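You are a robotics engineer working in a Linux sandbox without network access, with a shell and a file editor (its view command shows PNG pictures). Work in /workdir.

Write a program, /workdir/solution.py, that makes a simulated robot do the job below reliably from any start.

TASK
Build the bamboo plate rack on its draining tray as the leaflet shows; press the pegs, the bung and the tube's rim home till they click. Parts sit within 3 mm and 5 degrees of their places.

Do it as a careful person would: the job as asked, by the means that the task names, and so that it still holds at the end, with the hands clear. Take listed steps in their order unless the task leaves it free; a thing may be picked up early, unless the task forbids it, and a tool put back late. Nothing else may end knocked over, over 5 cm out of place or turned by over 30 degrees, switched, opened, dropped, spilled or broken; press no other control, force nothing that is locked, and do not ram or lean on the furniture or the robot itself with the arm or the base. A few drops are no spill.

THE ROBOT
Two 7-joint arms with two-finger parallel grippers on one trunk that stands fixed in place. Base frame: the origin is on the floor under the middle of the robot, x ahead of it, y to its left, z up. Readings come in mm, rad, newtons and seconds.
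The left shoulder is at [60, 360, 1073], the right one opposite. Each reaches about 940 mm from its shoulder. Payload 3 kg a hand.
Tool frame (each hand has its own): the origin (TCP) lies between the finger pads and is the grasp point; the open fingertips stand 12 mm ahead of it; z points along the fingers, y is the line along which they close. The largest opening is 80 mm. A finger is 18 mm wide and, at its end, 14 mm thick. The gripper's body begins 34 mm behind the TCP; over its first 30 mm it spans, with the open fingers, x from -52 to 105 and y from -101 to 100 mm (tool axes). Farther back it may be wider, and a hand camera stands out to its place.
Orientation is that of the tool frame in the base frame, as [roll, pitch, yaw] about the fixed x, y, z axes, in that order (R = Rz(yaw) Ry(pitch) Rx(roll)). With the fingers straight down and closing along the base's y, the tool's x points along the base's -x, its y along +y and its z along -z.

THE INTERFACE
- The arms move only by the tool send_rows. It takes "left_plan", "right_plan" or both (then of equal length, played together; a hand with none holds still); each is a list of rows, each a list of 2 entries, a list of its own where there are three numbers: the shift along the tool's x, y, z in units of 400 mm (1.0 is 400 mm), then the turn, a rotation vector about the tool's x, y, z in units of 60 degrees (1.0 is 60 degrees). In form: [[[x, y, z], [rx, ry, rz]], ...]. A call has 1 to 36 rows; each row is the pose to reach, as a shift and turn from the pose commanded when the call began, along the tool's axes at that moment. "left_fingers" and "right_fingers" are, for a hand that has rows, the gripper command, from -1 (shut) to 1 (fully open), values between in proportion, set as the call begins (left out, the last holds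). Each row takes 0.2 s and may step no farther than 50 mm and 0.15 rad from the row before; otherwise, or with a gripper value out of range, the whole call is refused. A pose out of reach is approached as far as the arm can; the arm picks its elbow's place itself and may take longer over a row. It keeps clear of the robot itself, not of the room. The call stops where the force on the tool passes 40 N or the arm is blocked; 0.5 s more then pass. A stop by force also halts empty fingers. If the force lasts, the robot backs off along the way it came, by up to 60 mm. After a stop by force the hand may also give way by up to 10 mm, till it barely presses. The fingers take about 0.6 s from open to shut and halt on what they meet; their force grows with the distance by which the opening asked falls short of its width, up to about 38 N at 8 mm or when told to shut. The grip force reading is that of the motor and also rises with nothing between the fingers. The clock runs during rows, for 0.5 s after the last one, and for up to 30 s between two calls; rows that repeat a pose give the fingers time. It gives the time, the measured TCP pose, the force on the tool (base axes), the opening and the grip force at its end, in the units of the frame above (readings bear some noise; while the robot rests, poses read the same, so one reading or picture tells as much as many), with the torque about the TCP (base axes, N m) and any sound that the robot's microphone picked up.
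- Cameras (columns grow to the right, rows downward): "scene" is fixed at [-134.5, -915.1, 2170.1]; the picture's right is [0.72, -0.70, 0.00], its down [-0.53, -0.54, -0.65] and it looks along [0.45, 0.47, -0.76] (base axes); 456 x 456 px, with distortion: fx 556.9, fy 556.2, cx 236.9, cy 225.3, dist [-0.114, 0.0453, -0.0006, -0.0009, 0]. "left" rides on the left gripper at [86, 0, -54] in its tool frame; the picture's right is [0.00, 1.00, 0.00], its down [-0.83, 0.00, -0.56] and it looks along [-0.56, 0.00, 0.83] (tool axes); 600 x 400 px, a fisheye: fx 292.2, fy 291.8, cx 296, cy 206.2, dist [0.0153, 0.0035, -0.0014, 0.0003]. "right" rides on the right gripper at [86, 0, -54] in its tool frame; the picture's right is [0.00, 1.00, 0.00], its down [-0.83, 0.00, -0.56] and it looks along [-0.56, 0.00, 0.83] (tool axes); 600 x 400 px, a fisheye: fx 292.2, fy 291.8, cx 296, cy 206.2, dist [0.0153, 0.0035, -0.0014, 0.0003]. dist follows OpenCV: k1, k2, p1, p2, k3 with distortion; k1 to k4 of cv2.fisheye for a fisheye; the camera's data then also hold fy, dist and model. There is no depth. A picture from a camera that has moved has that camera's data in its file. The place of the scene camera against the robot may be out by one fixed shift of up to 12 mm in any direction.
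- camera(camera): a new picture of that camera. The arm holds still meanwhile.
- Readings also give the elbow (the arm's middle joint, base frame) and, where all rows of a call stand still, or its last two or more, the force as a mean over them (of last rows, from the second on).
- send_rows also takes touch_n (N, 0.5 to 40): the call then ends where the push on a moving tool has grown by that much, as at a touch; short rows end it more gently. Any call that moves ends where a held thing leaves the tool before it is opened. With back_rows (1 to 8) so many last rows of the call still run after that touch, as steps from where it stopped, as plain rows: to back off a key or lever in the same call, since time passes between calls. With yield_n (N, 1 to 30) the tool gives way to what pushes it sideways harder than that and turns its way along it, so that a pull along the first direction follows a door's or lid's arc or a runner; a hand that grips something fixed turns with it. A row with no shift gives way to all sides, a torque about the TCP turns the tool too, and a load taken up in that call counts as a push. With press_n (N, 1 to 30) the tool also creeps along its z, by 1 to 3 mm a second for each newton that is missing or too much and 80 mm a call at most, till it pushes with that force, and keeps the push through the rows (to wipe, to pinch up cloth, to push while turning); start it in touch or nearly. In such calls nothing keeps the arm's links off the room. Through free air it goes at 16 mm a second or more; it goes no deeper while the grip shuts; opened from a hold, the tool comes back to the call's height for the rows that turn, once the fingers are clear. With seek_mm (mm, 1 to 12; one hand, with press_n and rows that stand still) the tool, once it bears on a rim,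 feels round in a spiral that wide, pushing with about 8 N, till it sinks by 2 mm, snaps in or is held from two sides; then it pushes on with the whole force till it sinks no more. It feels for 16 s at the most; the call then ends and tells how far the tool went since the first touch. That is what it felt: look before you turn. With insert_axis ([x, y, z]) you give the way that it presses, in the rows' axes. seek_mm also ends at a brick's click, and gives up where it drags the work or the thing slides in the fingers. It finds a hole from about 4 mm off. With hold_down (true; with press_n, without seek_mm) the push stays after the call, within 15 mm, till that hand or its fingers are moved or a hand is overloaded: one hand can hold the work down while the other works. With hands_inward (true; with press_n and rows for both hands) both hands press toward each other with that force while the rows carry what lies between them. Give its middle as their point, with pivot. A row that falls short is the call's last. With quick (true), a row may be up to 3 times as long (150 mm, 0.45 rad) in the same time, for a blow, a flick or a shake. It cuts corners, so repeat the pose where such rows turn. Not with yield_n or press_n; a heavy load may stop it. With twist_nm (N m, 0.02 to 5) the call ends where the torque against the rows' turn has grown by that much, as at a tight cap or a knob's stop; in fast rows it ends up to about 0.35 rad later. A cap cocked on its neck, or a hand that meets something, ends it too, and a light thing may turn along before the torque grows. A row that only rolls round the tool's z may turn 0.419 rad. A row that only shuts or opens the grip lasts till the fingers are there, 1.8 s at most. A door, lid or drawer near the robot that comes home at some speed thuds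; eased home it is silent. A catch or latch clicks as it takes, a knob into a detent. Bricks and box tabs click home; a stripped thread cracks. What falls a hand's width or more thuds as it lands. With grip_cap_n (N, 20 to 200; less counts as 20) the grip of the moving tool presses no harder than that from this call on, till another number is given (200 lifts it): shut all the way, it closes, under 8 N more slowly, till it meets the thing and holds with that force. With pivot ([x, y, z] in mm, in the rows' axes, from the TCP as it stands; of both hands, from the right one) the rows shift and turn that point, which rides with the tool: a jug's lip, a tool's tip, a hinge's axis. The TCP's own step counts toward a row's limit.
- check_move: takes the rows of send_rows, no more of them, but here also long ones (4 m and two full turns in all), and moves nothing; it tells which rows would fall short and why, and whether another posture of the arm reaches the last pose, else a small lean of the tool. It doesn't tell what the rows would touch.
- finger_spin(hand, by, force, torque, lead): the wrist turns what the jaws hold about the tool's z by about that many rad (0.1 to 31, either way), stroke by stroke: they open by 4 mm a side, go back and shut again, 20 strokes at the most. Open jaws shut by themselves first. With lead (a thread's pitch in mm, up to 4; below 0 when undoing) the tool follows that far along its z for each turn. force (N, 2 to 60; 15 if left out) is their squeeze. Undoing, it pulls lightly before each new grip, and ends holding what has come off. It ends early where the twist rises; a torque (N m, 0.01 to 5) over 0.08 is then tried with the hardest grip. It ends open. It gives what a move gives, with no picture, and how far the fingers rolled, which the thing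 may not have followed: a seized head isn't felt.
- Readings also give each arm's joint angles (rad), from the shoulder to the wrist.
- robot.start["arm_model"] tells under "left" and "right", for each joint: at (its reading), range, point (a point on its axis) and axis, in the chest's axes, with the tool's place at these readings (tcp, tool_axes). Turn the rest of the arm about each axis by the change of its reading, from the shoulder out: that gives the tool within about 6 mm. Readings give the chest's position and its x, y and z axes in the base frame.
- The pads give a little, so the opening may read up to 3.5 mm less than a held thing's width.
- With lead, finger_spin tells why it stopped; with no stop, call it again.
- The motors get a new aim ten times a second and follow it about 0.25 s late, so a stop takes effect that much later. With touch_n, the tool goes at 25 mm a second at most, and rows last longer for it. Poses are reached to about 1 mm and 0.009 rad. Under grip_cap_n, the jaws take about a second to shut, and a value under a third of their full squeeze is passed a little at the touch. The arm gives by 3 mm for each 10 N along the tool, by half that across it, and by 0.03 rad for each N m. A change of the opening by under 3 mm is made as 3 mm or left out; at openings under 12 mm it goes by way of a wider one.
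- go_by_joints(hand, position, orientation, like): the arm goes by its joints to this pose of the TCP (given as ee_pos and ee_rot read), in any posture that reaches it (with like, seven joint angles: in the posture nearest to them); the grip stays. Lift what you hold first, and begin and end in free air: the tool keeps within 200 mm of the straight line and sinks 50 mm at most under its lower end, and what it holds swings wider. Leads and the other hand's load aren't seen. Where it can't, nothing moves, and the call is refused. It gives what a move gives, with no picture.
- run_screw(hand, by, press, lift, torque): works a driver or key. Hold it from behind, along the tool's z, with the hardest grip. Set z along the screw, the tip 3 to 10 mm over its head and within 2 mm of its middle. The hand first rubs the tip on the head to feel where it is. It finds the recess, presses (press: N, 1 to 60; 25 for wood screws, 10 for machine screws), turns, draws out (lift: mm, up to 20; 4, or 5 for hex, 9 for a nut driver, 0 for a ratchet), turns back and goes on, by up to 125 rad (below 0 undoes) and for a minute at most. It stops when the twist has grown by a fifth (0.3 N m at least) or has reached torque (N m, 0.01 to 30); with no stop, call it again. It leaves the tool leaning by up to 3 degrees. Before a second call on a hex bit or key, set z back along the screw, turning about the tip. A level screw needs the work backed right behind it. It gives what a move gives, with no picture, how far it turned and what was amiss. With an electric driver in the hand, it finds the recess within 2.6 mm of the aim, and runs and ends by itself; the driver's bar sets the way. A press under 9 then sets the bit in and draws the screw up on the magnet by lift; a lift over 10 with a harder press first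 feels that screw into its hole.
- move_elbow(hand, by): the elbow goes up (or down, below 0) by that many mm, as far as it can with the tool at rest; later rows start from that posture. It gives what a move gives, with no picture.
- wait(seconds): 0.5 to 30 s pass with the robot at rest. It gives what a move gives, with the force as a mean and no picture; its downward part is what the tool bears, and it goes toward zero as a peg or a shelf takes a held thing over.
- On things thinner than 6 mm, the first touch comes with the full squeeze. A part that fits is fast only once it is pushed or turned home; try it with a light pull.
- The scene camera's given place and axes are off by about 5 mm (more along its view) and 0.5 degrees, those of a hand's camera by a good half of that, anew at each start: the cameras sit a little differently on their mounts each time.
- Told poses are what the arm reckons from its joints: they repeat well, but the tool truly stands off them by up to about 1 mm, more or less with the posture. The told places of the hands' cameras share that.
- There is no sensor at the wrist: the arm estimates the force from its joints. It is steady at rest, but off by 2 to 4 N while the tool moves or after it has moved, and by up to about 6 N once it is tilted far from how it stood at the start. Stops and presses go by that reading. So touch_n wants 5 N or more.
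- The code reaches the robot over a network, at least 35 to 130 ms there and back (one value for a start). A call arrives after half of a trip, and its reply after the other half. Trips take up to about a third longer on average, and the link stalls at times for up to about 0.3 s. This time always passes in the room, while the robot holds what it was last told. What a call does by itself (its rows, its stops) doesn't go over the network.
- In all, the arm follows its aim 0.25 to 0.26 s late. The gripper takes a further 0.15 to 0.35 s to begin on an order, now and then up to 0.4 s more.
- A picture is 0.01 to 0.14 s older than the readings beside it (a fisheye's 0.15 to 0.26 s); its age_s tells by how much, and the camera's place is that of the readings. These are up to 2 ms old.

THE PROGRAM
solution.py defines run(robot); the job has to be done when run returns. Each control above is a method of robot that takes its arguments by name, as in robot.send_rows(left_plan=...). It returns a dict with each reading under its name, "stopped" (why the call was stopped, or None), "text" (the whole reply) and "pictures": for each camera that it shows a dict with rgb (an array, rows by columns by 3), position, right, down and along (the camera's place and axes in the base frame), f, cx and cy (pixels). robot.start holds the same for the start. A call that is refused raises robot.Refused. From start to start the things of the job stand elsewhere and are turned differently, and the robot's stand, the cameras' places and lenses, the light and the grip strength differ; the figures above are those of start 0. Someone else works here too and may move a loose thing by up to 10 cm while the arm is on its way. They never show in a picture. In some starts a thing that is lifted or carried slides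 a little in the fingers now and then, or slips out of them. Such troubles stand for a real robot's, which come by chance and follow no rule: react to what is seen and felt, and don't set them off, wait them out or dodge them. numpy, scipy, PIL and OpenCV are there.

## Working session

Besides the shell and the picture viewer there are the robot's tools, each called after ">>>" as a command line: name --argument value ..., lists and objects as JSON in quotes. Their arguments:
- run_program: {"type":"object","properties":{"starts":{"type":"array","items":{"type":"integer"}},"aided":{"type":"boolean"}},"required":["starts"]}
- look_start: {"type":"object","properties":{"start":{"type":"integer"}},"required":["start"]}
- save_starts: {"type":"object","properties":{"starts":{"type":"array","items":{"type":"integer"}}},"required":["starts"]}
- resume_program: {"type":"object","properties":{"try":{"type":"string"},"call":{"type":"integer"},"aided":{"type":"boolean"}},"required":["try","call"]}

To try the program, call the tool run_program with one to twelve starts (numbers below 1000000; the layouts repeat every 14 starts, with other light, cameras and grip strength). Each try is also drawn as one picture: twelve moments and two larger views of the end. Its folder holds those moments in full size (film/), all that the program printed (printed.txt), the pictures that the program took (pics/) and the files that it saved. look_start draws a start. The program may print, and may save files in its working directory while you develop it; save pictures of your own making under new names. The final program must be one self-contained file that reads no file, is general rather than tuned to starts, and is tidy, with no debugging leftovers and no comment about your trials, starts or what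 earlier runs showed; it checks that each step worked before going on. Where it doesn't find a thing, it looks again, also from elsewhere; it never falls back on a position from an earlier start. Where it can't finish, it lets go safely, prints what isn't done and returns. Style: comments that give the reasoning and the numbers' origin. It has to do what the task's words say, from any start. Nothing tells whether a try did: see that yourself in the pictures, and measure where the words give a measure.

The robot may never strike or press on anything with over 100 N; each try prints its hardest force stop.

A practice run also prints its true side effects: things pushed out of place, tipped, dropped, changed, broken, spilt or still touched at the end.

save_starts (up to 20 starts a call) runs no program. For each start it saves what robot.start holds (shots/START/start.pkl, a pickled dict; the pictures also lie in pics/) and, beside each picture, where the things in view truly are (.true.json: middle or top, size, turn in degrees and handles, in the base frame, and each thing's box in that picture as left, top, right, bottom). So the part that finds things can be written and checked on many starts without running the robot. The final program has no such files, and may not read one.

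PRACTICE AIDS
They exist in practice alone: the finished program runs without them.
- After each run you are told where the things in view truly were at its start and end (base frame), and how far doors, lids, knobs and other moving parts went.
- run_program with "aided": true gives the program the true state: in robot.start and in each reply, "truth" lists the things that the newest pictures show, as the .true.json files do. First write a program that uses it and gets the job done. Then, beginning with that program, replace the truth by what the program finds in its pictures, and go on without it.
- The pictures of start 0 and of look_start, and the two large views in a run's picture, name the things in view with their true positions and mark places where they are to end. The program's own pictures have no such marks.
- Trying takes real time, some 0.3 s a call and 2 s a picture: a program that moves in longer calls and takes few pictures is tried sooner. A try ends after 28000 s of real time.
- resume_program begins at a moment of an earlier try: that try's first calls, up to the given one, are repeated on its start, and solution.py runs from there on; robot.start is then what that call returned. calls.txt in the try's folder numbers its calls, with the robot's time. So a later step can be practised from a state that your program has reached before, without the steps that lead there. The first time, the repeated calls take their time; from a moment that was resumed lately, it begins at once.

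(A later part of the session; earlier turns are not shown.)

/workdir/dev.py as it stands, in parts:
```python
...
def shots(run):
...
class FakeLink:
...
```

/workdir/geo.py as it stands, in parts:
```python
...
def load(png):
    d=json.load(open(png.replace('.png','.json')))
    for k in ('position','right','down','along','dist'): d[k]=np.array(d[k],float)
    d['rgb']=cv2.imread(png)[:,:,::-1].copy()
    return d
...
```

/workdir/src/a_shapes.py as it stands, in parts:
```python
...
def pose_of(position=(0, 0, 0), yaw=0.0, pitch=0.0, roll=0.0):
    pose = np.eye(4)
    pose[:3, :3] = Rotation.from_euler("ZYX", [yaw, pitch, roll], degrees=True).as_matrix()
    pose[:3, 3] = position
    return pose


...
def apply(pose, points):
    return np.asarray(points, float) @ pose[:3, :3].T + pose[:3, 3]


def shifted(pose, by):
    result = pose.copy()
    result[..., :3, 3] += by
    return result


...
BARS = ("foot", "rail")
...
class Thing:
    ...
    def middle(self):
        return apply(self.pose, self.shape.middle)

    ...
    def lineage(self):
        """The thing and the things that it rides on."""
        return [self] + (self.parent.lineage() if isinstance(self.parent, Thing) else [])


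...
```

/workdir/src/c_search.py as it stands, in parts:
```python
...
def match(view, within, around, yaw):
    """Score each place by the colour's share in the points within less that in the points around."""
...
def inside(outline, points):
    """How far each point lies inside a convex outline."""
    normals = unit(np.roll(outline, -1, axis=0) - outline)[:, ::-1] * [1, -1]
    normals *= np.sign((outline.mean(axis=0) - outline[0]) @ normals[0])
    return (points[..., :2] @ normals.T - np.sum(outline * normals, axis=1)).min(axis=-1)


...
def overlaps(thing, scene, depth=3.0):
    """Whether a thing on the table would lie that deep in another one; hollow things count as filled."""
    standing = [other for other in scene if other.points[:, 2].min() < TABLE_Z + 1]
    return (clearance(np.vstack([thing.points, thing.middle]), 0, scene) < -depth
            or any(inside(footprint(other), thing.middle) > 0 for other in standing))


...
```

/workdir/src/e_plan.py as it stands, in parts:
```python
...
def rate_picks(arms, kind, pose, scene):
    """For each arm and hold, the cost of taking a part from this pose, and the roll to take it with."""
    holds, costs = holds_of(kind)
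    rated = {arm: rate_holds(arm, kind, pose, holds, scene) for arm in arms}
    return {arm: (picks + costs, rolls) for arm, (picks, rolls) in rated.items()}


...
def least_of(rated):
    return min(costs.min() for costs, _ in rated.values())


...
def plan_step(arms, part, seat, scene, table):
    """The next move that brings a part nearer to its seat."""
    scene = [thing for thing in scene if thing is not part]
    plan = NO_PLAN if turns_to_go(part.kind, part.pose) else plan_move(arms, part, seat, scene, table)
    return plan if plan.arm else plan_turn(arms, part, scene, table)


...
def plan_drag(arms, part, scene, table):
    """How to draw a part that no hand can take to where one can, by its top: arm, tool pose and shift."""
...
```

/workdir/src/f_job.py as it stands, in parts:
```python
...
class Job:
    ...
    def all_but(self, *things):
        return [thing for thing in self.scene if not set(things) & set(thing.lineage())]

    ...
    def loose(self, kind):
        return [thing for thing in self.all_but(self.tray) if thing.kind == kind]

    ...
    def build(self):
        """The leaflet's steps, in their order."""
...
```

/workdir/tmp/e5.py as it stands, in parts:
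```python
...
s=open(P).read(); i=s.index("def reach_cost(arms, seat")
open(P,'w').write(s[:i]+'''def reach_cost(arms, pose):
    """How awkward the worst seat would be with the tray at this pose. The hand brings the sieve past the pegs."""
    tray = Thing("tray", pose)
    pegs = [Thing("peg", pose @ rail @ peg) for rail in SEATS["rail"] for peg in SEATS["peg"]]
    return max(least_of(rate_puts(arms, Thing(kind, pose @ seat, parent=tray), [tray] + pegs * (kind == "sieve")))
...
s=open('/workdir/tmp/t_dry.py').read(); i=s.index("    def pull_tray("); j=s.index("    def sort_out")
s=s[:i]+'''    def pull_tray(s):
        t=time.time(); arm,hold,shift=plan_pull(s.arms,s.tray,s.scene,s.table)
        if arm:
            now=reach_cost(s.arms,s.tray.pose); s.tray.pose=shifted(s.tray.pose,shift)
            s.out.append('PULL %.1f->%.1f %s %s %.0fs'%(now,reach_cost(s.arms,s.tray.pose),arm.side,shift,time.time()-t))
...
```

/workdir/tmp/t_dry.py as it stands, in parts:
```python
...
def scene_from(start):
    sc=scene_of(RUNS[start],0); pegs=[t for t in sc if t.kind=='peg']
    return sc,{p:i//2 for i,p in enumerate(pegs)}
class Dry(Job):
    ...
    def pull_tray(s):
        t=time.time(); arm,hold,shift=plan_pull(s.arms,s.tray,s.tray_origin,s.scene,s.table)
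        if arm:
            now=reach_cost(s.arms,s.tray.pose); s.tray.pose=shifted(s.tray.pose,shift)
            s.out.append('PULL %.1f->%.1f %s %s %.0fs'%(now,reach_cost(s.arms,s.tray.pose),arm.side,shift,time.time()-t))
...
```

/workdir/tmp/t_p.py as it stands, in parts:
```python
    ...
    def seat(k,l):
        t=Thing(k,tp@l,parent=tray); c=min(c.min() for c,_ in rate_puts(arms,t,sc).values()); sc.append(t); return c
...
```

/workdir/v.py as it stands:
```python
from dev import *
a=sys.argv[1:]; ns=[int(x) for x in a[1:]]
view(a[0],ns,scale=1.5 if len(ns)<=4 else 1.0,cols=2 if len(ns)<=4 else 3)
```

```bash
cd /workdir && grep -n '^   #3[6-9][0-9]\|^   #40[0-2]' runs/038_start68/log.txt | cut -c1-130; ./py v.py 038_start68 29 364 401 410
```

```text
651:   #360 t851.1 send r n5 {'fingers': -0.47} p[653.7 101.9 825.4] F[-0.1 -0.4  1.1] q3=-0.00 gap21.4 
652:   #361 t852.5 send r n4  p[653.5 101.9 870.5] F[-0.1 -0.3  1. ] q3=-0.00 gap21.4 
655:   #362 t857.8 send r n20 {'fingers': 0.7} p[ 838.3 -256.7  889.5] F[-0.2 -0.4 -0.6] q3=0.31 gap67.7 
656:   #363 t862.2 send r n19 {'fingers': 0.7} p[ 921.4 -416.1  802.8] F[1.1 0.7 0.5] q3=0.34 gap67.7 
659:   #365 t863.3 send r n2  p[ 922.8 -415.7  791. ] F[ 2.4  0.2 -1.3] q3=0.34 gap67.7 
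660:   #366 t865.7 send r n9 {'touch_n': 10} p[ 922.3 -416.5  758. ] F[ 0.6 -0.7 -0.9] q3=0.34 gap67.7 
661:   #367 t867.9 send r n5 {'fingers': -1.0} p[ 922.5 -416.4  758.3] F[ 2.8 -0.6 -3.1] q3=0.35 gap52.6 
663:   #368 t874.6 send r n20  p[ 733.6 -291.7  796.8] F[ 1.7 -0.5  0.6] q3=-0.42 gap52.6 
664:   #369 t879.2 send r n20  p[585.5 -15.4 777.1] F[ 0.4 -0.7  1.5] q3=-0.30 gap52.6 
665:   #370 t880.6 send r n4  p[580.3   0.2 782.9] F[ 0.6 -0.4  0.9] q3=-0.29 gap52.6 
668:   #372 t884.5 send r n19 {'touch_n': 6} p[579.3   0.3 758.2] F[ 0.  -0.4  2. ] q3=-0.27 gap52.6 stopped in row 16 (right hand
670:   #373 t886.5 send r n5 {'fingers': 0.7} p[578.5  -0.2 758.2] F[ 0.9 -0.5  0.8] q3=-0.27 gap67.6 
671:   #374 t887.9 send r n4  p[579.    0.3 802.9] F[-0.3 -0.6  0. ] q3=-0.29 gap67.6 
673:   #375 t892.8 send r n20  p[ 643.8 -392.2  950.8] F[ 0.2  1.1 -0.6] q3=-0.64 gap67.6 
674:   #376 t894.8 send r n7  p[ 659.5 -500.4  990. ] F[1.  0.7 0.6] q3=-0.68 gap67.6 
675:   #377 t900.2 send l n20 {'fingers': 0.7} p[597.2 108.5 889.6] F[-0.5  0.8  0.4] q3=0.37 gap68.2 
676:   #378 t903.6 send l n14 {'fingers': 0.7} p[579.5  -0.6 803.3] F[0.3 0.7 0.8] q3=0.20 gap68.2 
679:   #380 t904.7 send l n2  p[581.   -2.6 790.2] F[-0.1  1.   1.9] q3=0.19 gap68.2 
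680:   #381 t906.9 send l n8 {'touch_n': 10} p[581.1  -2.7 758.5] F[0.5 0.7 1.1] q3=0.15 gap68.2 
681:   #382 t908.9 send l n5 {'fingers': -1.0} p[580.9  -2.7 758.4] F[0.6 0.6 1. ] q3=0.15 gap52.2 
691:   #383 t914.7 send l n20  p[791.8 -25.9 817. ] F[-0.9 -0.3  1.5] q3=0.28 gap52.2 
692:   #384 t918.1 send l n14  p[859.7 114.7 804.8] F[-1.4 -0.7  1. ] q3=0.27 gap52.2 
698:   #386 t920.0 send l n3  p[855.8 142.2 804.5] F[ 1.  -0.3  2.7] q3=0.26 gap52.2 
699:   #387 t921.8 send l n6 {'touch_n': 10} p[856.2 141.9 788.6] F[-0.4 -0.1  3.3] q3=0.26 gap52.2 
701:   #389 t923.5 send l n4 {'touch_n': 12} p[856.  142.1 784. ] F[-0.1  0.6  1.9] q3=0.26 gap52.2 
702:   #390 t926.4 send l n10 {'touch_n': 7} p[856.2 142.6 778.4] F[0.2 0.7 3.3] q3=0.25 gap52.2 stopped in row 10 (left hand): TO
704:   #391 t928.3 send l n5 {'fingers': 0.7} p[856.2 142.5 778.4] F[0.  0.4 2.7] q3=0.25 gap68.2 
705:   #392 t929.7 send l n4  p[855.7 142.8 823. ] F[0.3 1.1 1.5] q3=0.27 gap68.2 
706:   #393 t931.4 send l n5 {'fingers': -1.0} p[859.9 143.1 792. ] F[-0.7  0.   1.8] q3=0.28 gap0.0 
707:   #394 t936.2 send l n20 {'touch_n': 10} p[859.7 143.3 768.3] F[-0.3  0.9  1.8] q3=0.27 gap0.0 
708:   #395 t938.2 send l n9 {'touch_n': 10} p[861.2 143.1 768.4] F[-0.3  2.   1.4] q3=0.27 gap0.0 stopped in row 7 (left hand): T
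710:   #396 t939.6 send l n4  p[860.6 143.7 812.8] F[0.5 0.6 1.1] q3=0.29 gap0.0 
712:   #397 t944.7 send l n20  p[745.9 344.6 912.7] F[ 0.5 -0.6 -0.9] q3=0.20 gap0.0 
713:   #398 t948.1 send l n14  p[661.1 500.4 990.2] F[ 0.  -1.1  1.4] q3=-0.04 gap0.0 
714:   #399 t953.1 send r n20 {'fingers': 0.8} p[ 853.8 -366.1  904.6] F[ 0.2 -0.9  0.3] q3=-0.11 gap71.6 
715:   #400 t956.7 send r n15 {'fingers': 0.8} p[ 958.4 -328.6  879.1] F[ 2.3  0.1 -2.3] q3=-0.39 gap71.6 
719:   #402 t958.3 send r n4  p[ 958.7 -329.1  924.6] F[ 0.1 -0.4 -1.7] q3=-0.36 gap71.6 
```

View /workdir/tmp/a.png

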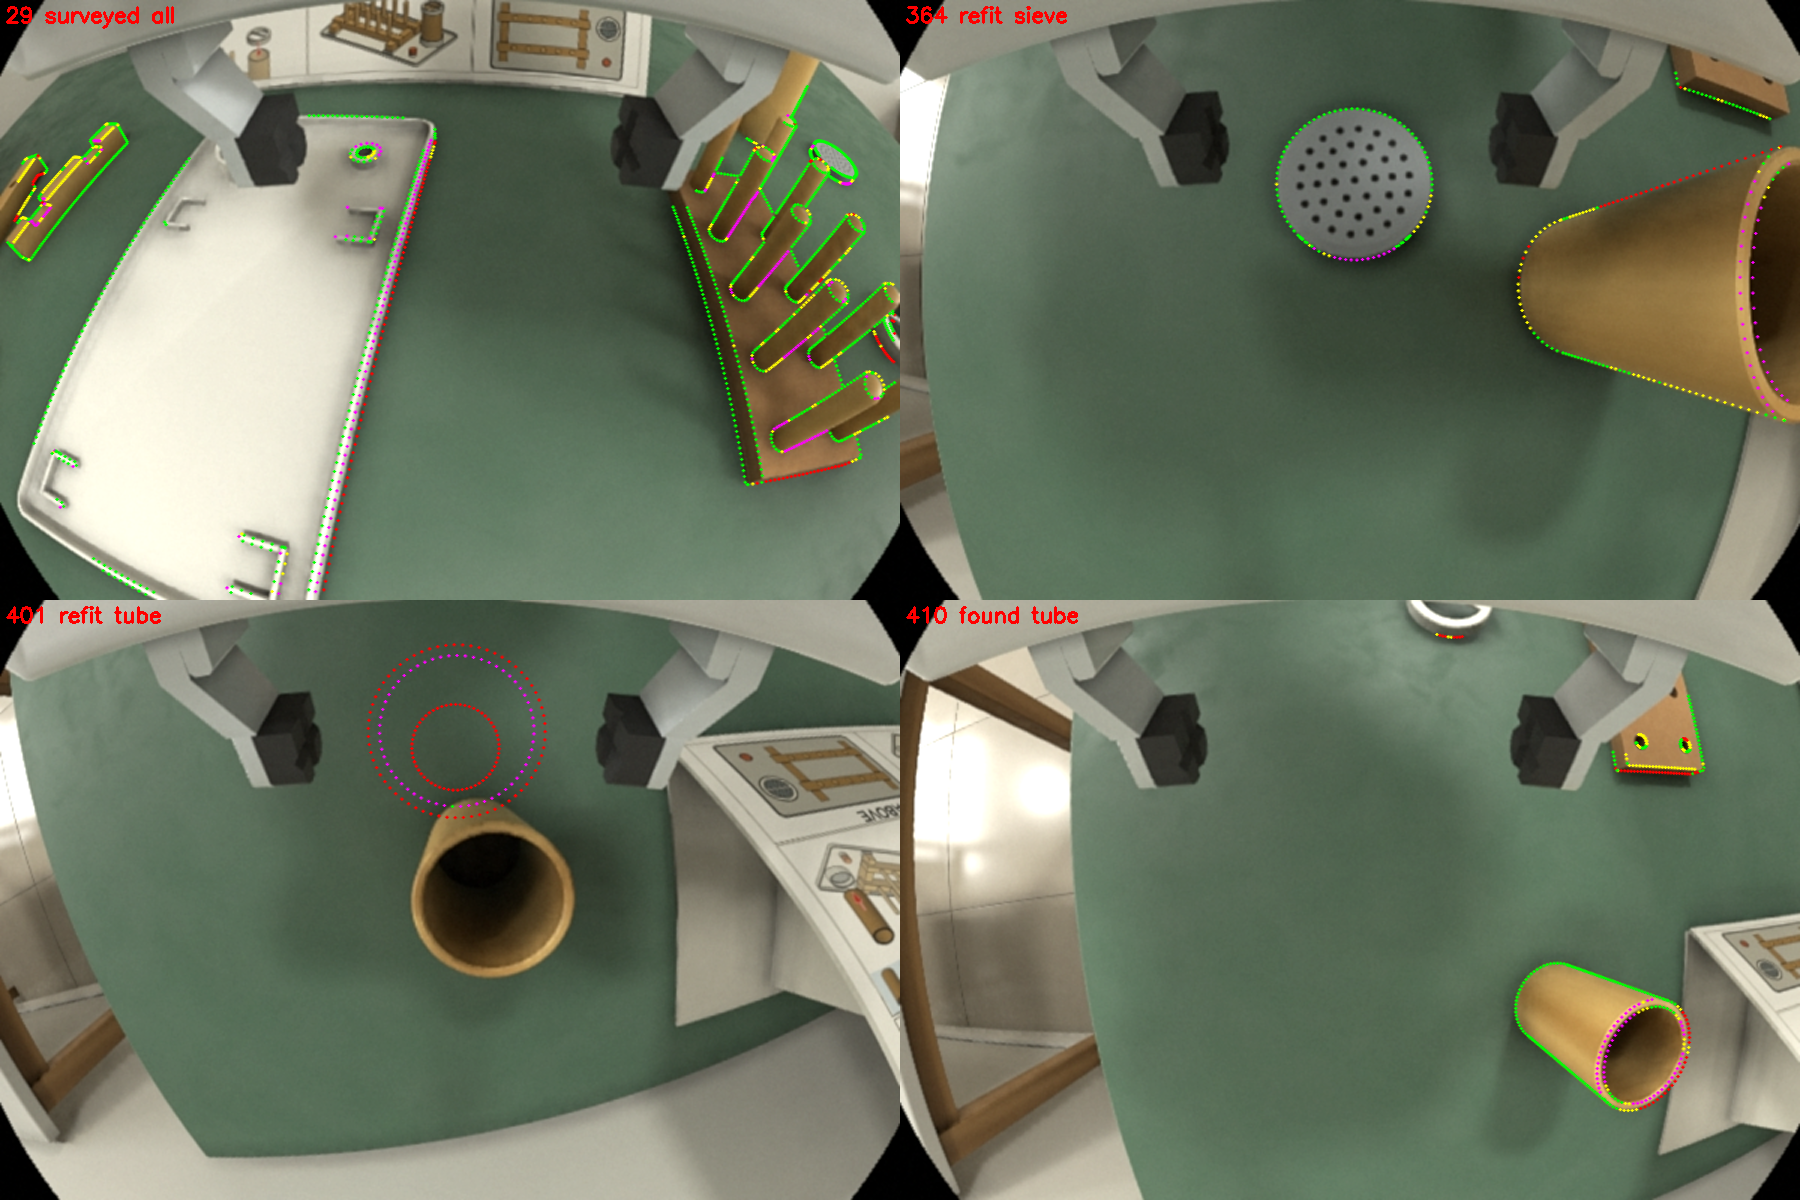

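```bash
cd /workdir && cat > tmp/t_moves.py <<'EOF'
from dev import *
import re
for d in sorted(glob.glob('/workdir/runs/0[23]*')):
    if not os.path.exists(d+'/shots.pkl'): continue
    if 'DROP' in open(d+'/log.txt').read(): continue
    try: S=pickle.load(open(d+'/shots.pkl','rb'))
    except Exception: continue
    if not S or S[0]['what']!='surveyed': continue
    L=open(d+'/log.txt').read().splitlines(); out=[]
    for i,l in enumerate(L):
        m=re.match(r'TROUBLE the (\w+) is not where',l)
        if m:
            nxt=[x for x in L[i:] if x.startswith('found '+m.group(1))][:1]
            if not nxt: continue
            n=int(nxt[0].split('pic')[-1]); k=[j for j,s in enumerate(S) if s['number']==n and s['what']=='found'][-1]
            prev=[s for s in S[:k] if s['what'] not in('found','round') and s['number']<n][-1]
            for (a,p,_),(b,q,_) in zip(prev['scene'],S[k]['scene']):
                if a==m.group(1) and np.linalg.norm((p-q)[:2,3])>1.5: out.append('%s %s->%s'%(a,p[:2,3].round(),(q-p)[:2,3].round()))
    print(d.split('/')[-1],len([l for l in L if l.startswith('plan')]),out)
EOF
./py tmp/t_moves.py | cut -c1-200
```

```text
022_start3 21 []
023_start0 20 []
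023_start2 18 []
023_start4 19 []
023_start7 2 []
024_start10 10 []
024_start11 15 []
024_start5 10 []
024_start6 4 []
024_start7 2 []
024_start9 13 []
025_start2 8 []
026_start2 19 []
026_start9 20 ['peg [699. -15.]->[ 1. -2.]', 'peg [773.  -3.]->[ 3. -3.]', 'peg [705. -51.]->[ 1. -2.]', 'peg [711. -86.]->[ 1. -2.]', 'peg [ 716. -122.]->[ 1. -2.]', 'peg [ 722. -157.]->[ 1. -2.]']
027_start0 23 []
027_start10 19 []
027_start11 6 []
027_start5 28 []
027_start6 23 []
027_start7 22 []
028_start10 20 ['tube [ 846. -417.]->[27. 54.]']
028_start11 18 []
028_start4 21 []
028_start7 20 []
029_start1 26 ['tray [ 749. -100.]->[1. 1.]']
029_start13 21 ['bung [587.  56.]->[-30.  33.]']
035_start33 21 ['rail [898. 141.]->[ 8. 73.]']
035_start36 22 ['foot [650. 332.]->[  0. -60.]']
035_start37 18 []
035_start40 33 []
036_start32 22 []
036_start38 24 ['rail [709. 495.]->[-75.  25.]']
036_start39 22 []
036_start54 9 []
038_start46 20 []
038_start53 19 ['tray [725. -96.]->[ 3. -4.]']
038_start54 27 []
038_start68 19 ['tube [ 958. -328.]->[56. -2.]']
```

```bash
cd /workdir && cat tmp/t_dry.py; cat py
```

```text
"""plan every layout without the robot"""
from dev import *
import dev, time
VERBOSE[0]=False
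RUNS={0:'027_start0',1:'014_start1',2:'026_start2',3:'022_start3',4:'023_start4',5:'027_start5',6:'027_start6',7:'027_start7',8:'035_start36',9:'026_start9',10:'027_start10',11:'027_start11',12:'035_start40',13:'029_start13'}
table=table_of('027_start0')
def scene_from(start):
    sc=scene_of(RUNS[start],0); pegs=[t for t in sc if t.kind=='peg']
    return sc,{p:i//2 for i,p in enumerate(pegs)}
class Dry(Job):
    def take(s,part,plan):
        a=plan.arm; s.load=part
        s.out.append('%s%s%s %.1f t%d%s%s'%(part.kind[:2],a.side[0].upper(),'' if plan.goal.parent else '>rest',plan.cost,a.angles(part.pose@plan.pick@plan.hold)[1],
            ' o%d'%plan.hold[0,3] if part.kind in BARS else '', ' r%d/%d'%(lean_of(plan.pick),lean_of(plan.put)) if lean_of(plan.pick)+lean_of(plan.put)>1 else ''))
    def set_down(s,plan):
        s.load.attach(plan.goal.parent); s.load.pose=plan.goal.pose; s.load=None
    def put_in(s,plan):
        part=s.load; s.set_down(plan); s.clicked.add(part)
        if part.kind in PRESSED+('sieve',):
            arm,tool=plan_push(s.arms,part,(0,),46*(part.kind=='rim'),s.all_but(part))
            if part.kind!='peg' or not arm: s.out[-1]+=' push:'+('%s%d'%(arm.side[0],arm.angles(tool)[1]) if arm else 'NONE')
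        for sign in (-1,1) if part.kind in BARS else ():
            arm,tool=plan_push(s.arms,part,sign*np.array({"foot": (62, 15), "rail": (90, 54, 18)}[part.kind]),0,s.all_but(part))
            s.out[-1]+=' '+('%s%d@%d'%(arm.side[0],arm.angles(tool)[1],round(apply(inverse(part.pose),apply(tool,(9*(lean_of(tool)<179),0,12)*np.array([-1,1,1])))[0])) if arm else 'NONE')
    def pull_tray(s):
        t=time.time(); arm,hold,shift=plan_pull(s.arms,s.tray,s.tray_origin,s.scene,s.table)
        if arm:
            now=reach_cost(s.arms,s.tray.pose); s.tray.pose=shifted(s.tray.pose,shift)
            s.out.append('PULL %.1f->%.1f %s %s %.0fs'%(now,reach_cost(s.arms,s.tray.pose),arm.side,shift,time.time()-t))
    def sort_out(s,*a): raise SystemError
if __name__=='__main__':
  for start in map(int,sys.argv[1:]):
    try: made=scene_from(start)
    except Exception as e: print(start,'no scene',repr(e)); continue
    job=Dry(FakeLink().robot); job.scene,job.columns=made; job.tray=job.scene[0]; job.tray_origin=job.tray.middle; job.table=table; job.out=[]; t=time.time()
    try: job.build()
    except (Trouble,SystemError) as e: job.out.append('FAILED %r'%e)
    print(start,'%.0fs'%(time.time()-t),' | '.join(job.out),flush=True)
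#!/bin/sh
cd /workdir; PYTHONPATH=$PYTHONPATH:/workdir exec python3 "$@"
```

```bash
cd /workdir && cat > tmp/t_moved.py <<'EOF'
"""how often does a part that was moved by 40..100 mm defeat the planner?"""
import sys
argv=sys.argv[1:]; sys.argv=sys.argv[:1]; __name__='x'
exec(open('/workdir/tmp/t_dry.py').read())
rng=np.random.default_rng(1)
class Moved(Dry):
    def install(s,seat,parts):
        part=parts[0]
        if seat.kind!='peg' or not getattr(s,'did_holder',0):
            thing=part.lineage()[-1]; s.did_holder=seat.kind=='peg' or getattr(s,'did_holder',0)
            if seat.kind in BARS+('bung',): s.pull_tray()
            before=thing.pose; bad=[]; n=0
            for k in range(60):
                if n>=N: break
                shift=apply(pose_of(yaw=rng.uniform(0,360)),(rng.uniform(40,100),0,0))
                thing.pose=shifted(before,shift)
                if overlaps(thing,s.all_but(thing),depth=-8.0) or inside(s.table,thing.points).min()<5: continue
                n+=1
                for p in ([part] if seat.kind!='peg' else [t for t in s.loose('peg') if s.columns[t] in(0,4)]):
                    sc=s.all_but(p)
                    if np.isfinite(least_of(rate_picks(s.arms,p.kind,p.pose,sc))): continue
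                    if plan_step(s.arms,p,seat,s.scene,s.table).arm: continue
                    if plan_drag(s.arms,p,sc,s.table)[0]: bad.append('d'); continue
                    bad.append('X%s'%p.middle[:2].round()); break
            thing.pose=before
            if bad: s.res.append('%s %d/%d %s'%(thing.kind,sum(b[0]=='X' for b in bad),n,' '.join(bad)))
        return Dry.install(s,seat,parts)
N=12
for start in map(int,argv):
    job=Moved(FakeLink().robot); job.scene,job.columns=scene_from(start); job.tray=job.scene[0]; job.tray_origin=job.tray.middle; job.table=table; job.out=[]; job.res=[]; t=time.time()
    try: job.build()
    except (Trouble,SystemError) as e: job.res.append('FAILED %r'%e)
    print(start,'%.0fs'%(time.time()-t),' | '.join(job.res),flush=True)
EOF
export OMP_NUM_THREADS=1; (./py tmp/t_moved.py 0 1 2 3 4 5 6 > tmp/m1.txt 2>&1 & ./py tmp/t_moved.py 7 8 9 10 11 12 13 > tmp/m2.txt 2>&1; wait); cat tmp/m1.txt tmp/m2.txt | cut -c1-400
```

```text
Still running in the background as job /tmp/bash_jobs.1000/88e071a44640 (pid 9703).
```

```bash
cd /workdir && cat tmp/m1.txt tmp/m2.txt | cut -c1-400
```

```text
0 106s sieve 6/12 X[ 975. -343.] d X[ 973. -360.] X[ 970. -410.] d X[1006. -450.] X[ 960. -440.] d X[ 985. -383.]
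1 65s rim 0/12 d
2 82s bung 1/12 X[ 681. -342.]
3 45s foot 0/12 d
4 70s 
5 137s rail 0/12 d | rim 0/12 d d d d d d d d
6 122s holder 1/12 X[ 938. -111.] | rim 3/12 X[1026. -259.] X[ 996. -245.] d X[ 996. -246.]
7 54s 
8 60s 
9 75s tube 3/12 X[1004. -390.] X[ 986. -384.] X[ 991. -396.]
10 48s 
11 98s rim 2/12 X[ 985. -281.] X[ 935. -168.] d d
12 117s sieve 3/12 X[ 973. -499.] X[ 974. -481.] X[ 955. -441.] | tube 4/12 X[ 992. -264.] X[1047. -328.] X[ 999. -345.] X[ 985. -373.]
13 57s 
```

>>> run_program --starts '[41,42,43,44,45,47,48,49]'

```text
start 41: the program ran to its end; ended at 920 s after 411 calls; force stops 0; side effects: none; picture: runs/039_start41/film.png
truly, at the start (base frame, mm): draining tray middle [747.0, -4.0, 751.0], turned -88.0 degrees; rack foot middle [750.0, 208.0, 752.0], turned 10.0 degrees; rack rail middle [821.0, 347.0, 751.0], turned -5.0 degrees; rack foot middle [875.0, 280.0, 752.0], turned 7.0 degrees; rack rail middle [674.0, 502.0, 751.0], turned 146.0 degrees; drain sieve middle [586.0, -444.0, 744.0], turned -50.0 degrees; chopstick tube middle [769.0, -429.0, 792.0], turned -165.0 degrees; rack peg middle [685.0, -287.0, 784.0], turned -76.0 degrees; rack peg middle [728.0, -276.0, 784.0], turned -76.0 degrees; rack peg middle [771.0, -266.0, 784.0], turned -76.0 degrees; rack peg middle [813.0, -255.0, 784.0], turned -76.0 degrees; rack peg middle [856.0, -245.0, 784.0], turned -76.0 degrees; rack peg middle [696.0, -330.0, 784.0], turned -76.0 degrees; rack peg middle [738.0, -319.0, 784.0], turned -76.0 degrees; rack peg middle [781.0, -309.0, 784.0], turned -76.0 degrees; rack peg middle [824.0, -298.0, 784.0], turned -76.0 degrees
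truly, at the end (base frame, mm): draining tray middle [746.0, -2.0, 751.0], turned -88.0 degrees; rack foot middle [741.0, 131.0, 756.0], turned 2.0 degrees; rack rail middle [706.0, 34.0, 765.0], turned -88.0 degrees; rack foot middle [748.0, -60.0, 756.0], turned 2.0 degrees; rack rail middle [782.0, 37.0, 765.0], turned 92.0 degrees; drain sieve middle [786.0, -122.0, 748.0], turned -48.0 degrees; chopstick tube middle [785.0, -123.0, 805.0], turned -163.0 degrees; rack peg middle [785.0, -35.0, 804.0], turned -28.0 degrees; rack peg middle [783.0, 1.0, 804.0], turned -27.0 degrees; rack peg middle [782.0, 37.0, 804.0], turned -43.0 degrees; rack peg middle [781.0, 73.0, 804.0], turned -42.0 degrees; rack peg middle [779.0, 109.0, 804.0], turned -43.0 degrees; rack peg middle [703.0, 106.0, 804.0], turned -73.0 degrees; rack peg middle [705.0, 70.0, 804.0], turned -72.0 degrees; rack peg middle [706.0, 34.0, 804.0], turned -73.0 degrees; rack peg middle [708.0, -2.0, 804.0], turned -73.0 degrees
The rack is built.

start 42: the program ran to its end; ended at 990 s after 436 calls; force stops 0; side effects: none; picture: runs/039_start42/film.png
truly, at the start (base frame, mm): draining tray middle [781.0, -101.0, 751.0], turned -109.0 degrees; rack foot middle [652.0, 159.0, 752.0], turned -179.0 degrees; rack rail middle [743.0, 415.0, 751.0], turned 12.0 degrees; rack foot middle [771.0, 211.0, 752.0], turned 169.0 degrees; rack rail middle [684.0, 320.0, 751.0], turned -165.0 degrees; drain sieve middle [923.0, -425.0, 744.0], turned 175.0 degrees; chopstick tube middle [851.0, -526.0, 792.0], turned 49.0 degrees; rack peg middle [651.0, -349.0, 784.0], turned -82.0 degrees; rack peg middle [694.0, -343.0, 784.0], turned -82.0 degrees; rack peg middle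 [738.0, -336.0, 784.0], turned -82.0 degrees; rack peg middle [781.0, -330.0, 784.0], turned -82.0 degrees; rack peg middle [825.0, -323.0, 784.0], turned -82.0 degrees; rack peg middle [657.0, -393.0, 784.0], turned -82.0 degrees; rack peg middle [701.0, -386.0, 784.0], turned -82.0 degrees; rack peg middle [744.0, -380.0, 784.0], turned -82.0 degrees; rack peg middle [788.0, -373.0, 784.0], turned -82.0 degrees
truly, at the end (base frame, mm): draining tray middle [784.0, -101.0, 751.0], turned -109.0 degrees; rack foot middle [827.0, 25.0, 756.0], turned 161.0 degrees; rack rail middle [760.0, -54.0, 765.0], turned -109.0 degrees; rack foot middle [766.0, -157.0, 756.0], turned 161.0 degrees; rack rail middle [833.0, -78.0, 765.0], turned -109.0 degrees; drain sieve middle [777.0, -228.0, 748.0], turned 72.0 degrees; chopstick tube middle [777.0, -228.0, 805.0], turned 45.0 degrees; rack peg middle [856.0, -10.0, 804.0], turned -5.0 degrees; rack peg middle [844.0, -44.0, 804.0], turned -49.0 degrees; rack peg middle [833.0, -78.0, 804.0], turned -63.0 degrees; rack peg middle [821.0, -112.0, 804.0], turned -64.0 degrees; rack peg middle [810.0, -146.0, 804.0], turned -79.0 degrees; rack peg middle [783.0, 14.0, 804.0], turned -78.0 degrees; rack peg middle [772.0, -20.0, 804.0], turned -78.0 degrees; rack peg middle [760.0, -54.0, 804.0], turned -78.0 degrees; rack peg middle [750.0, -88.0, 804.0], turned -78.0 degrees
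The rack is built.

start 43: the program ran to its end; ended at 1003 s after 428 calls; force stops 0; side effects: none; picture: runs/039_start43/film.png
truly, at the start (base frame, mm): draining tray middle [749.0, -100.0, 751.0], turned -88.0 degrees; rack foot middle [597.0, 28.0, 752.0], turned -105.0 degrees; rack rail middle [793.0, 184.0, 751.0], turned -8.0 degrees; rack foot middle [735.0, 126.0, 752.0], turned 2.0 degrees; rack rail middle [888.0, 377.0, 751.0], turned -147.0 degrees; drain sieve middle [562.0, -290.0, 744.0], turned -8.0 degrees; chopstick tube middle [705.0, -525.0, 792.0], turned -17.0 degrees; rack peg middle [684.0, -311.0, 784.0], turned -95.0 degrees; rack peg middle [728.0, -315.0, 784.0], turned -95.0 degrees; rack peg middle [772.0, -318.0, 784.0], turned -95.0 degrees; rack peg middle [816.0, -322.0, 784.0], turned -95.0 degrees; rack peg middle [860.0, -326.0, 784.0], turned -95.0 degrees; rack peg middle [681.0, -355.0, 784.0], turned -95.0 degrees; rack peg middle [725.0, -359.0, 784.0], turned -95.0 degrees; rack peg middle [769.0, -362.0, 784.0], turned -95.0 degrees; rack peg middle [812.0, -366.0, 784.0], turned -95.0 degrees
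truly, at the end (base frame, mm): draining tray middle [751.0, -98.0, 751.0], turned -88.0 degrees; rack foot middle [753.0, -157.0, 756.0], turned -178.0 degrees; rack rail middle [787.0, -60.0, 765.0], turned -88.0 degrees; rack foot middle [745.0, 35.0, 756.0], turned 2.0 degrees; rack rail middle [710.0, -63.0, 765.0], turned 92.0 degrees; chopstick tube middle [790.0, -219.0, 805.0], turned -14.0 degrees; rack peg middle [784.0, 12.0, 804.0], turned -58.0 degrees; rack peg middle [785.0, -24.0, 804.0], turned -103.0 degrees; rack peg middle [711.0, -63.0, 804.0], turned -87.0 degrees; rack peg middle [709.0, -27.0, 804.0], turned -103.0 degrees; rack peg middle [790.0, -132.0, 804.0], turned 62.0 degrees; rack peg middle [714.0, -135.0, 804.0], turned -88.0 degrees; rack peg middle [712.0, -98.0, 804.0], turned -88.0 degrees; rack peg middle [787.0, -60.0, 804.0], turned -101.0 degrees; rack peg middle [789.0, -96.0, 804.0], turned -103.0 degrees; rack peg middle [707.0, 9.0, 804.0], turned -88.0 degrees
The rack is built.

start 44: the program ran to its end; ended at 937 s after 404 calls; force stops 0; side effects: none; picture: runs/039_start44/film.png
truly, at the start (base frame, mm): draining tray middle [762.0, -68.0, 751.0], turned -91.0 degrees; rack foot middle [601.0, 42.0, 752.0], turned -105.0 degrees; rack rail middle [754.0, 314.0, 751.0], turned 0.0 degrees; rack foot middle [833.0, 207.0, 752.0], turned 55.0 degrees; rack rail middle [731.0, 464.0, 751.0], turned -19.0 degrees; drain sieve middle [580.0, -150.0, 744.0], turned 30.0 degrees; chopstick tube middle [629.0, -369.0, 792.0], turned -37.0 degrees; rack peg middle [740.0, -285.0, 784.0], turned -91.0 degrees; rack peg middle [784.0, -285.0, 784.0], turned -91.0 degrees; rack peg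 middle [828.0, -286.0, 784.0], turned -91.0 degrees; rack peg middle [872.0, -287.0, 784.0], turned -91.0 degrees; rack peg middle [916.0, -287.0, 784.0], turned -91.0 degrees; rack peg middle [739.0, -328.0, 784.0], turned -91.0 degrees; rack peg middle [783.0, -329.0, 784.0], turned -91.0 degrees; rack peg middle [827.0, -330.0, 784.0], turned -91.0 degrees; rack peg middle [871.0, -331.0, 784.0], turned -91.0 degrees
truly, at the end (base frame, mm): draining tray middle [763.0, -67.0, 751.0], turned -91.0 degrees; rack foot middle [766.0, 66.0, 756.0], turned 179.0 degrees; rack rail middle [726.0, -29.0, 765.0], turned -91.0 degrees; rack foot middle [762.0, -126.0, 756.0], turned -1.0 degrees; rack rail middle [802.0, -30.0, 765.0], turned -91.0 degrees; drain sieve middle [795.0, -190.0, 748.0], turned 29.0 degrees; chopstick tube middle [794.0, -190.0, 805.0], turned -43.0 degrees; rack peg middle [804.0, 42.0, 804.0], turned -17.0 degrees; rack peg middle [803.0, 6.0, 804.0], turned -31.0 degrees; rack peg middle [802.0, -30.0, 804.0], turned -46.0 degrees; rack peg middle [801.0, -66.0, 804.0], turned -121.0 degrees; rack peg middle [801.0, -102.0, 804.0], turned 43.0 degrees; rack peg middle [728.0, 43.0, 804.0], turned -91.0 degrees; rack peg middle [727.0, 7.0, 804.0], turned -77.0 degrees; rack peg middle [726.0, -29.0, 804.0], turned -76.0 degrees; rack peg middle [725.0, -65.0, 804.0], turned 43.0 degrees
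The rack is built.

start 45: the program ran to its end; ended at 1007 s after 426 calls; force stops 0; side effects: none; picture: runs/039_start45/film.png
truly, at the start (base frame, mm): draining tray middle [761.0, -61.0, 751.0], turned -87.0 degrees; rack foot middle [853.0, 146.0, 752.0], turned -173.0 degrees; rack rail middle [821.0, 428.0, 751.0], turned 162.0 degrees; rack foot middle [707.0, 293.0, 752.0], turned 1.0 degrees; rack rail middle [921.0, 244.0, 751.0], turned 11.0 degrees; drain sieve middle [638.0, -488.0, 744.0], turned 161.0 degrees; chopstick tube middle [882.0, -451.0, 792.0], turned -58.0 degrees; rack peg middle [649.0, -273.0, 784.0], turned -106.0 degrees; rack peg middle [691.0, -286.0, 784.0], turned -106.0 degrees; rack peg middle [734.0, -298.0, 784.0], turned -106.0 degrees; rack peg middle [776.0, -311.0, 784.0], turned -106.0 degrees; rack peg middle [818.0, -323.0, 784.0], turned -106.0 degrees; rack peg middle [637.0, -316.0, 784.0], turned -106.0 degrees; rack peg middle [679.0, -328.0, 784.0], turned -106.0 degrees; rack peg middle [721.0, -341.0, 784.0], turned -106.0 degrees; rack peg middle [763.0, -353.0, 784.0], turned -106.0 degrees
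truly, at the end (base frame, mm): draining tray middle [762.0, -60.0, 751.0], turned -87.0 degrees; rack foot middle [766.0, -118.0, 756.0], turned -176.0 degrees; rack rail middle [798.0, -20.0, 765.0], turned 93.0 degrees; rack foot middle [755.0, 73.0, 756.0], turned 4.0 degrees; rack rail middle [723.0, -25.0, 765.0], turned -87.0 degrees; drain sieve middle [803.0, -180.0, 748.0], turned 163.0 degrees; chopstick tube middle [802.0, -181.0, 805.0], turned -56.0 degrees; rack peg middle [802.0, -92.0, 804.0], turned -27.0 degrees; rack peg middle [800.0, -56.0, 804.0], turned -101.0 degrees; rack peg middle [723.0, -25.0, 804.0], turned -100.0 degrees; rack peg middle [725.0, -61.0, 804.0], turned -101.0 degrees; rack peg middle [727.0, -97.0, 804.0], turned -102.0 degrees; rack peg middle [718.0, 47.0, 804.0], turned -101.0 degrees; rack peg middle [721.0, 11.0, 804.0], turned -102.0 degrees; rack peg middle [798.0, -20.0, 804.0], turned 168.0 degrees; rack peg middle [796.0, 16.0, 804.0], turned 153.0 degrees
The rack is built.

start 47: the program ran to its end; ended at 948 s after 416 calls; force stops 0; side effects: none; picture: runs/039_start47/film.png
truly, at the start (base frame, mm): draining tray middle [701.0, 44.0, 751.0], turned -97.0 degrees; rack foot middle [713.0, 278.0, 752.0], turned 1.0 degrees; rack rail middle [898.0, 141.0, 751.0], turned 104.0 degrees; rack foot middle [829.0, 367.0, 752.0], turned 19.0 degrees; rack rail middle [671.0, 472.0, 751.0], turned 68.0 degrees; drain sieve middle [564.0, -224.0, 744.0], turned 99.0 degrees; chopstick tube middle [744.0, -371.0, 792.0], turned 99.0 degrees; rack peg middle [664.0, -192.0, 784.0], turned -96.0 degrees; rack peg middle [707.0, -196.0, 784.0], turned -96.0 degrees; rack peg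 middle [751.0, -201.0, 784.0], turned -96.0 degrees; rack peg middle [795.0, -205.0, 784.0], turned -96.0 degrees; rack peg middle [839.0, -210.0, 784.0], turned -96.0 degrees; rack peg middle [659.0, -236.0, 784.0], turned -96.0 degrees; rack peg middle [703.0, -240.0, 784.0], turned -96.0 degrees; rack peg middle [747.0, -245.0, 784.0], turned -96.0 degrees; rack peg middle [791.0, -249.0, 784.0], turned -96.0 degrees
truly, at the end (base frame, mm): draining tray middle [704.0, 45.0, 751.0], turned -97.0 degrees; rack foot middle [720.0, 178.0, 756.0], turned -7.0 degrees; rack rail middle [670.0, 87.0, 765.0], turned -97.0 degrees; rack foot middle [696.0, -13.0, 756.0], turned -7.0 degrees; rack rail middle [746.0, 78.0, 765.0], turned 83.0 degrees; chopstick tube middle [722.0, -81.0, 805.0], turned 94.0 degrees; rack peg middle [737.0, 6.0, 804.0], turned -66.0 degrees; rack peg middle [742.0, 42.0, 804.0], turned -98.0 degrees; rack peg middle [746.0, 78.0, 804.0], turned -52.0 degrees; rack peg middle [750.0, 113.0, 804.0], turned -52.0 degrees; rack peg middle [755.0, 149.0, 804.0], turned -66.0 degrees; rack peg middle [679.0, 158.0, 804.0], turned -97.0 degrees; rack peg middle [675.0, 122.0, 804.0], turned -113.0 degrees; rack peg middle [671.0, 87.0, 804.0], turned -82.0 degrees; rack peg middle [666.0, 51.0, 804.0], turned -82.0 degrees; rack peg middle [661.0, 15.0, 804.0], turned -98.0 degrees
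The rack is built.

start 48: the program ran to its end; ended at 1117 s after 485 calls; force stops 0; side effects: none; picture: runs/039_start48/film.png
truly, at the start (base frame, mm): draining tray middle [717.0, 95.0, 751.0], turned 15.0 degrees; rack foot middle [692.0, 317.0, 752.0], turned -13.0 degrees; rack rail middle [704.0, 440.0, 751.0], turned -4.0 degrees; rack foot middle [891.0, 282.0, 752.0], turned 21.0 degrees; rack rail middle [790.0, 563.0, 751.0], turned 30.0 degrees; drain sieve middle [742.0, -355.0, 744.0], turned 59.0 degrees; chopstick tube middle [579.0, -156.0, 792.0], turned 121.0 degrees; rack peg middle [681.0, -88.0, 784.0], turned -92.0 degrees; rack peg middle [725.0, -89.0, 784.0], turned -92.0 degrees; rack peg middle [769.0, -90.0, 784.0], turned -92.0 degrees; rack peg middle [813.0, -92.0, 784.0], turned -92.0 degrees; rack peg middle [857.0, -93.0, 784.0], turned -92.0 degrees; rack peg middle [680.0, -132.0, 784.0], turned -92.0 degrees; rack peg middle [724.0, -133.0, 784.0], turned -92.0 degrees; rack peg middle [768.0, -134.0, 784.0], turned -92.0 degrees; rack peg middle [812.0, -136.0, 784.0], turned -92.0 degrees
truly, at the end (base frame, mm): draining tray middle [716.0, 98.0, 751.0], turned 15.0 degrees; rack foot middle [586.0, 64.0, 756.0], turned -75.0 degrees; rack rail middle [688.0, 52.0, 765.0], turned 15.0 degrees; rack foot middle [771.0, 113.0, 756.0], turned -75.0 degrees; rack rail middle [669.0, 125.0, 765.0], turned 15.0 degrees; chopstick tube middle [826.0, 161.0, 805.0], turned 120.0 degrees; rack peg middle [653.0, 43.0, 804.0], turned -90.0 degrees; rack peg middle [688.0, 52.0, 804.0], turned -90.0 degrees; rack peg middle [704.0, 134.0, 804.0], turned -75.0 degrees; rack peg middle [757.0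, 70.0, 804.0], turned -90.0 degrees; rack peg middle [723.0, 61.0, 804.0], turned -90.0 degrees; rack peg middle [739.0, 143.0, 804.0], turned -75.0 degrees; tube rim middle [826.0, 161.0, 856.0], turned -166.0 degrees; drain bung middle [847.0, 79.0, 755.0], turned 42.0 degrees
The rack is built.

start 49: the program ran to its end; ended at 1166 s after 503 calls; force stops 0; side effects: none; picture: runs/039_start49/film.png
truly, at the start (base frame, mm): draining tray middle [788.0, -101.0, 751.0], turned -80.0 degrees; rack foot middle [735.0, 116.0, 752.0], turned 1.0 degrees; rack rail middle [760.0, 245.0, 751.0], turned 0.0 degrees; rack foot middle [669.0, 165.0, 752.0], turned -177.0 degrees; rack rail middle [781.0, 371.0, 751.0], turned 30.0 degrees; drain sieve middle [631.0, -367.0, 744.0], turned 140.0 degrees; chopstick tube middle [576.0, -459.0, 792.0], turned -38.0 degrees; rack peg middle [735.0, -370.0, 784.0], turned -81.0 degrees; rack peg middle [778.0, -363.0, 784.0], turned -81.0 degrees; rack peg middle [822.0, -356.0, 784.0], turned -81.0 degrees; rack peg middle [865.0, -349.0, 784.0], turned -81.0 degrees; rack peg middle [908.0, -342.0, 784.0], turned -81.0 degrees; rack peg middle [742.0, -413.0, 784.0], turned -81.0 degrees; rack peg middle [785.0, -406.0, 784.0], turned -81.0 degrees; rack peg middle [829.0, -399.0, 784.0], turned -81.0 degrees; rack peg middle [872.0, -392.0, 784.0], turned -81.0 degrees
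truly, at the end (base frame, mm): draining tray middle [791.0, -100.0, 751.0], turned -80.0 degrees; rack foot middle [767.0, 31.0, 756.0], turned 10.0 degrees; rack rail middle [747.0, -71.0, 765.0], turned -80.0 degrees; rack foot middle [801.0, -158.0, 756.0], turned -170.0 degrees; rack rail middle [821.0, -56.0, 765.0], turned 100.0 degrees; chopstick tube middle [845.0, -214.0, 805.0], turned -43.0 degrees; rack peg middle [834.0, -127.0, 804.0], turned -50.0 degrees; rack peg middle [828.0, -92.0, 804.0], turned -80.0 degrees; rack peg middle [821.0, -56.0, 804.0], turned 10.0 degrees; rack peg middle [815.0, -21.0, 804.0], turned -34.0 degrees; rack peg middle [808.0, 15.0, 804.0], turned -65.0 degrees; rack peg middle [734.0, 0.0, 804.0], turned -34.0 degrees; rack peg middle [740.0, -35.0, 804.0], turned -95.0 degrees; rack peg middle [747.0, -71.0, 804.0], turned -95.0 degrees; rack peg middle [753.0, -106.0, 804.0], turned 70.0 degrees; rack peg middle [760.0, -141.0, 804.0], turned 55.0 degrees
The rack is built.
```

```bash
cd /workdir; ./st 039 | cut -c1-1300
```

```text
039_start41 buR 8.9 7.6 8.6 9.1 2.6 !24 | foL 0.7 (0.9 0.97) poke0.79 poke0.70 | foL 0.4 (1.0 0.98) poke0.90 poke0.82 | raL 0.3 (0.6 0.87) poke0.68 poke0.73 | raL 0.6 (0.8 0.84) poke0.88 poke0.88 | peR 12.1 -0.2 | pe*4 | peR 12.4 10.2 ~0.84 !15 | pe*5 | siR -0.1 poke0.21 | tuR 0.3 (1.0 0.92) | riR 1.5 !24
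039_start42 buR 8.1 2.5 !24 | foL 3.9 5.9 5.9 4.6 4.1 0.7 (1.1 0.85) poke0.39 poke0.81 | foL 1.3 (0.5 0.96) poke0.85 poke1.50 | raL>rest down-0.25 | raR 0.1 (1.0 0.97) poke1.38 poke1.29 | raL 5.1 -0.1 (0.6 0.81) poke0.61 poke0.71 | peR 10.7 5.8 !15 | pe*7 | peR 11.9 10.2 ~-0.01 !15 | peR 16.8 12.0 7.8 !15 | siR <sieve slip> {[ 681.96 -335.98 758.68] [0. 0.01 1. ] pic381} | siR 0.9 poke1.12 | tuR 0.2 (1.4 0.54) | riR 1.9 !24
039_start43 buR 7.8 8.1 2.9 !24 | foL 0.2 (1.1 0.84) poke-0.50 poke-0.86 | foR <foot is not where it was> {[551.64 104.16 751.26] [ 0. -0.01 1. ] pic94} | foR -0.1 (1.4 0.95) poke0.80 poke0.90 | raL 0.3 (1.2 0.95) poke-0.88 poke0.68 | raL 0.7 (1.1 0.93) poke-0.73 poke-1.08 | pe*2 | peR 12.1 10.4 ~0.20 !15 | pe*1 | peR 11.8 10.4 ~2.00 !15 | peR 12.2 -0.4 | pe*5 | siR 0.7 poke0.81 | tuR 0.5 (0.8 0.85) | riR 7.9 2.0 !24
039_start44 buR 2.6 !24 | foL 3.7 5.4 3.8 5.5 4.2 3.4 0.1 (1.5 0.95) poke0.90 poke1.05 | foL 0.3 (0.9 0.93) poke0.74 poke0.64 | raL 1.1 (0.5 0.94) poke0.73 poke0.68 | raL 0.8 (0.9 0.85) poke0.88 poke0.72 | pe*10 | siR 0.8 poke0.43 | tuR 0.4 (0.9 0.92) | riR 1.5 !24
039_start45 buR 1.7 !24 | foL 0.7 (1.2 0.88) poke1.00 poke1.05 | foL 6.3 3.5 6.3 0.3 (0.9 0.94) poke1.04 poke1.54 | raL 0.8 (1.6 0.97) poke1.04 poke1.58 | raL 1.0 (0.9 0.82) poke0.69 poke1.22 | peR 12.3 -0.3 | pe*7 | peR 11.3 10.7 ~0.89 !15 | peR 12.1 10.5 ~1.89 !15 | pe*1 | siR 0.7 poke1.68 | tuR 0.0 (0.9 0.60) | riR 1.9 !24
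039_start47 buL 2.6 !24 | foL 2.0 (1.0 0.89) poke0.69 poke0.89 | foL 4.3 0.9 (1.3 0.95) poke0.70 poke0.54 | raL 0.6 (1.0 0.86) poke0.68 poke0.57 | raL 0.9 (0.9 0.95) poke0.68 poke0.77 | peL 12.3 -0.0 | pe*1 | peR 11.9 6.6 !24 | pe*5 | peR 12.0 6.6 !24 | pe*2 | siR 1.0 poke0.96 | tuR 0.7 (1.0 0.89) | riR>rest down-0.04 | riR 1.6 !24
039_start48 buR>rest down-0.53 | buL 3.1 !24 | foL <foot is not where it was> {[760.88 373.41 752. ] [ 0. -0. 1.] pic74} | foL 0.6 (1.0 0.89) poke0.70 poke0.80 | foL 1.9 (1.6 0.83) poke1.00 poke0.94 | raL 0.4 (0.8 0.90) poke0.78 poke0.78 | raL 0.5 (0.8 0.92) poke0.67 poke0.67 | peL 11.9 -0.1 | pe*1 | peR 12.1 10.7 ~0.91 !15 | pe*3 | peL 12.2 -0.0 | pe*1 | peR 12.0 10.9 ~0.71 !15 | peR 12.2 11.8 11.7 5.2 !15 | pe*2 | siR>rest down-0.98 | siL -0.0 poke0.83 | tuL 0.4 (1.1 0.68) | riR>rest down0.10 | riL 1.8 !24
039_start49 buR 8.2 2.6 !24 | foL 0.5 (1.0 0.94) poke0.40 poke0.44 | foR 1.2 (0.5 0.84) poke1.50 poke6.14 ~0.34 poke0.44 | raL>rest down0.31 | raR 0.5 (1.1 0.99) poke0.82 poke0.59 | raL SLID-5.38 -0.1 (0.7 0.96) poke0.57 poke0.58 | peR 11.9 -0.1 | pe*4 | peR 12.2 11.0 ~5.00 !15 | peR <peg slip> {[ 668.63 -207.78 746.42] [-1. -0. -0.] pic292} | peR>rest down-0.78 {[ 619.21 -199.19 746.42] [-1. -0. -0.] pic313} | peR>rest down-0.26 {[ 620.41 -240.74 779.25] [ 0. -0. 1.] pic340} | pe*3 | peR 17.8 11.8 10.8 ~4.87 !15 | pe*1 | siR -0.1 poke0.65 | tuR 0.3 (0.6 0.53) | riR 7.5 1.8 !24
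```

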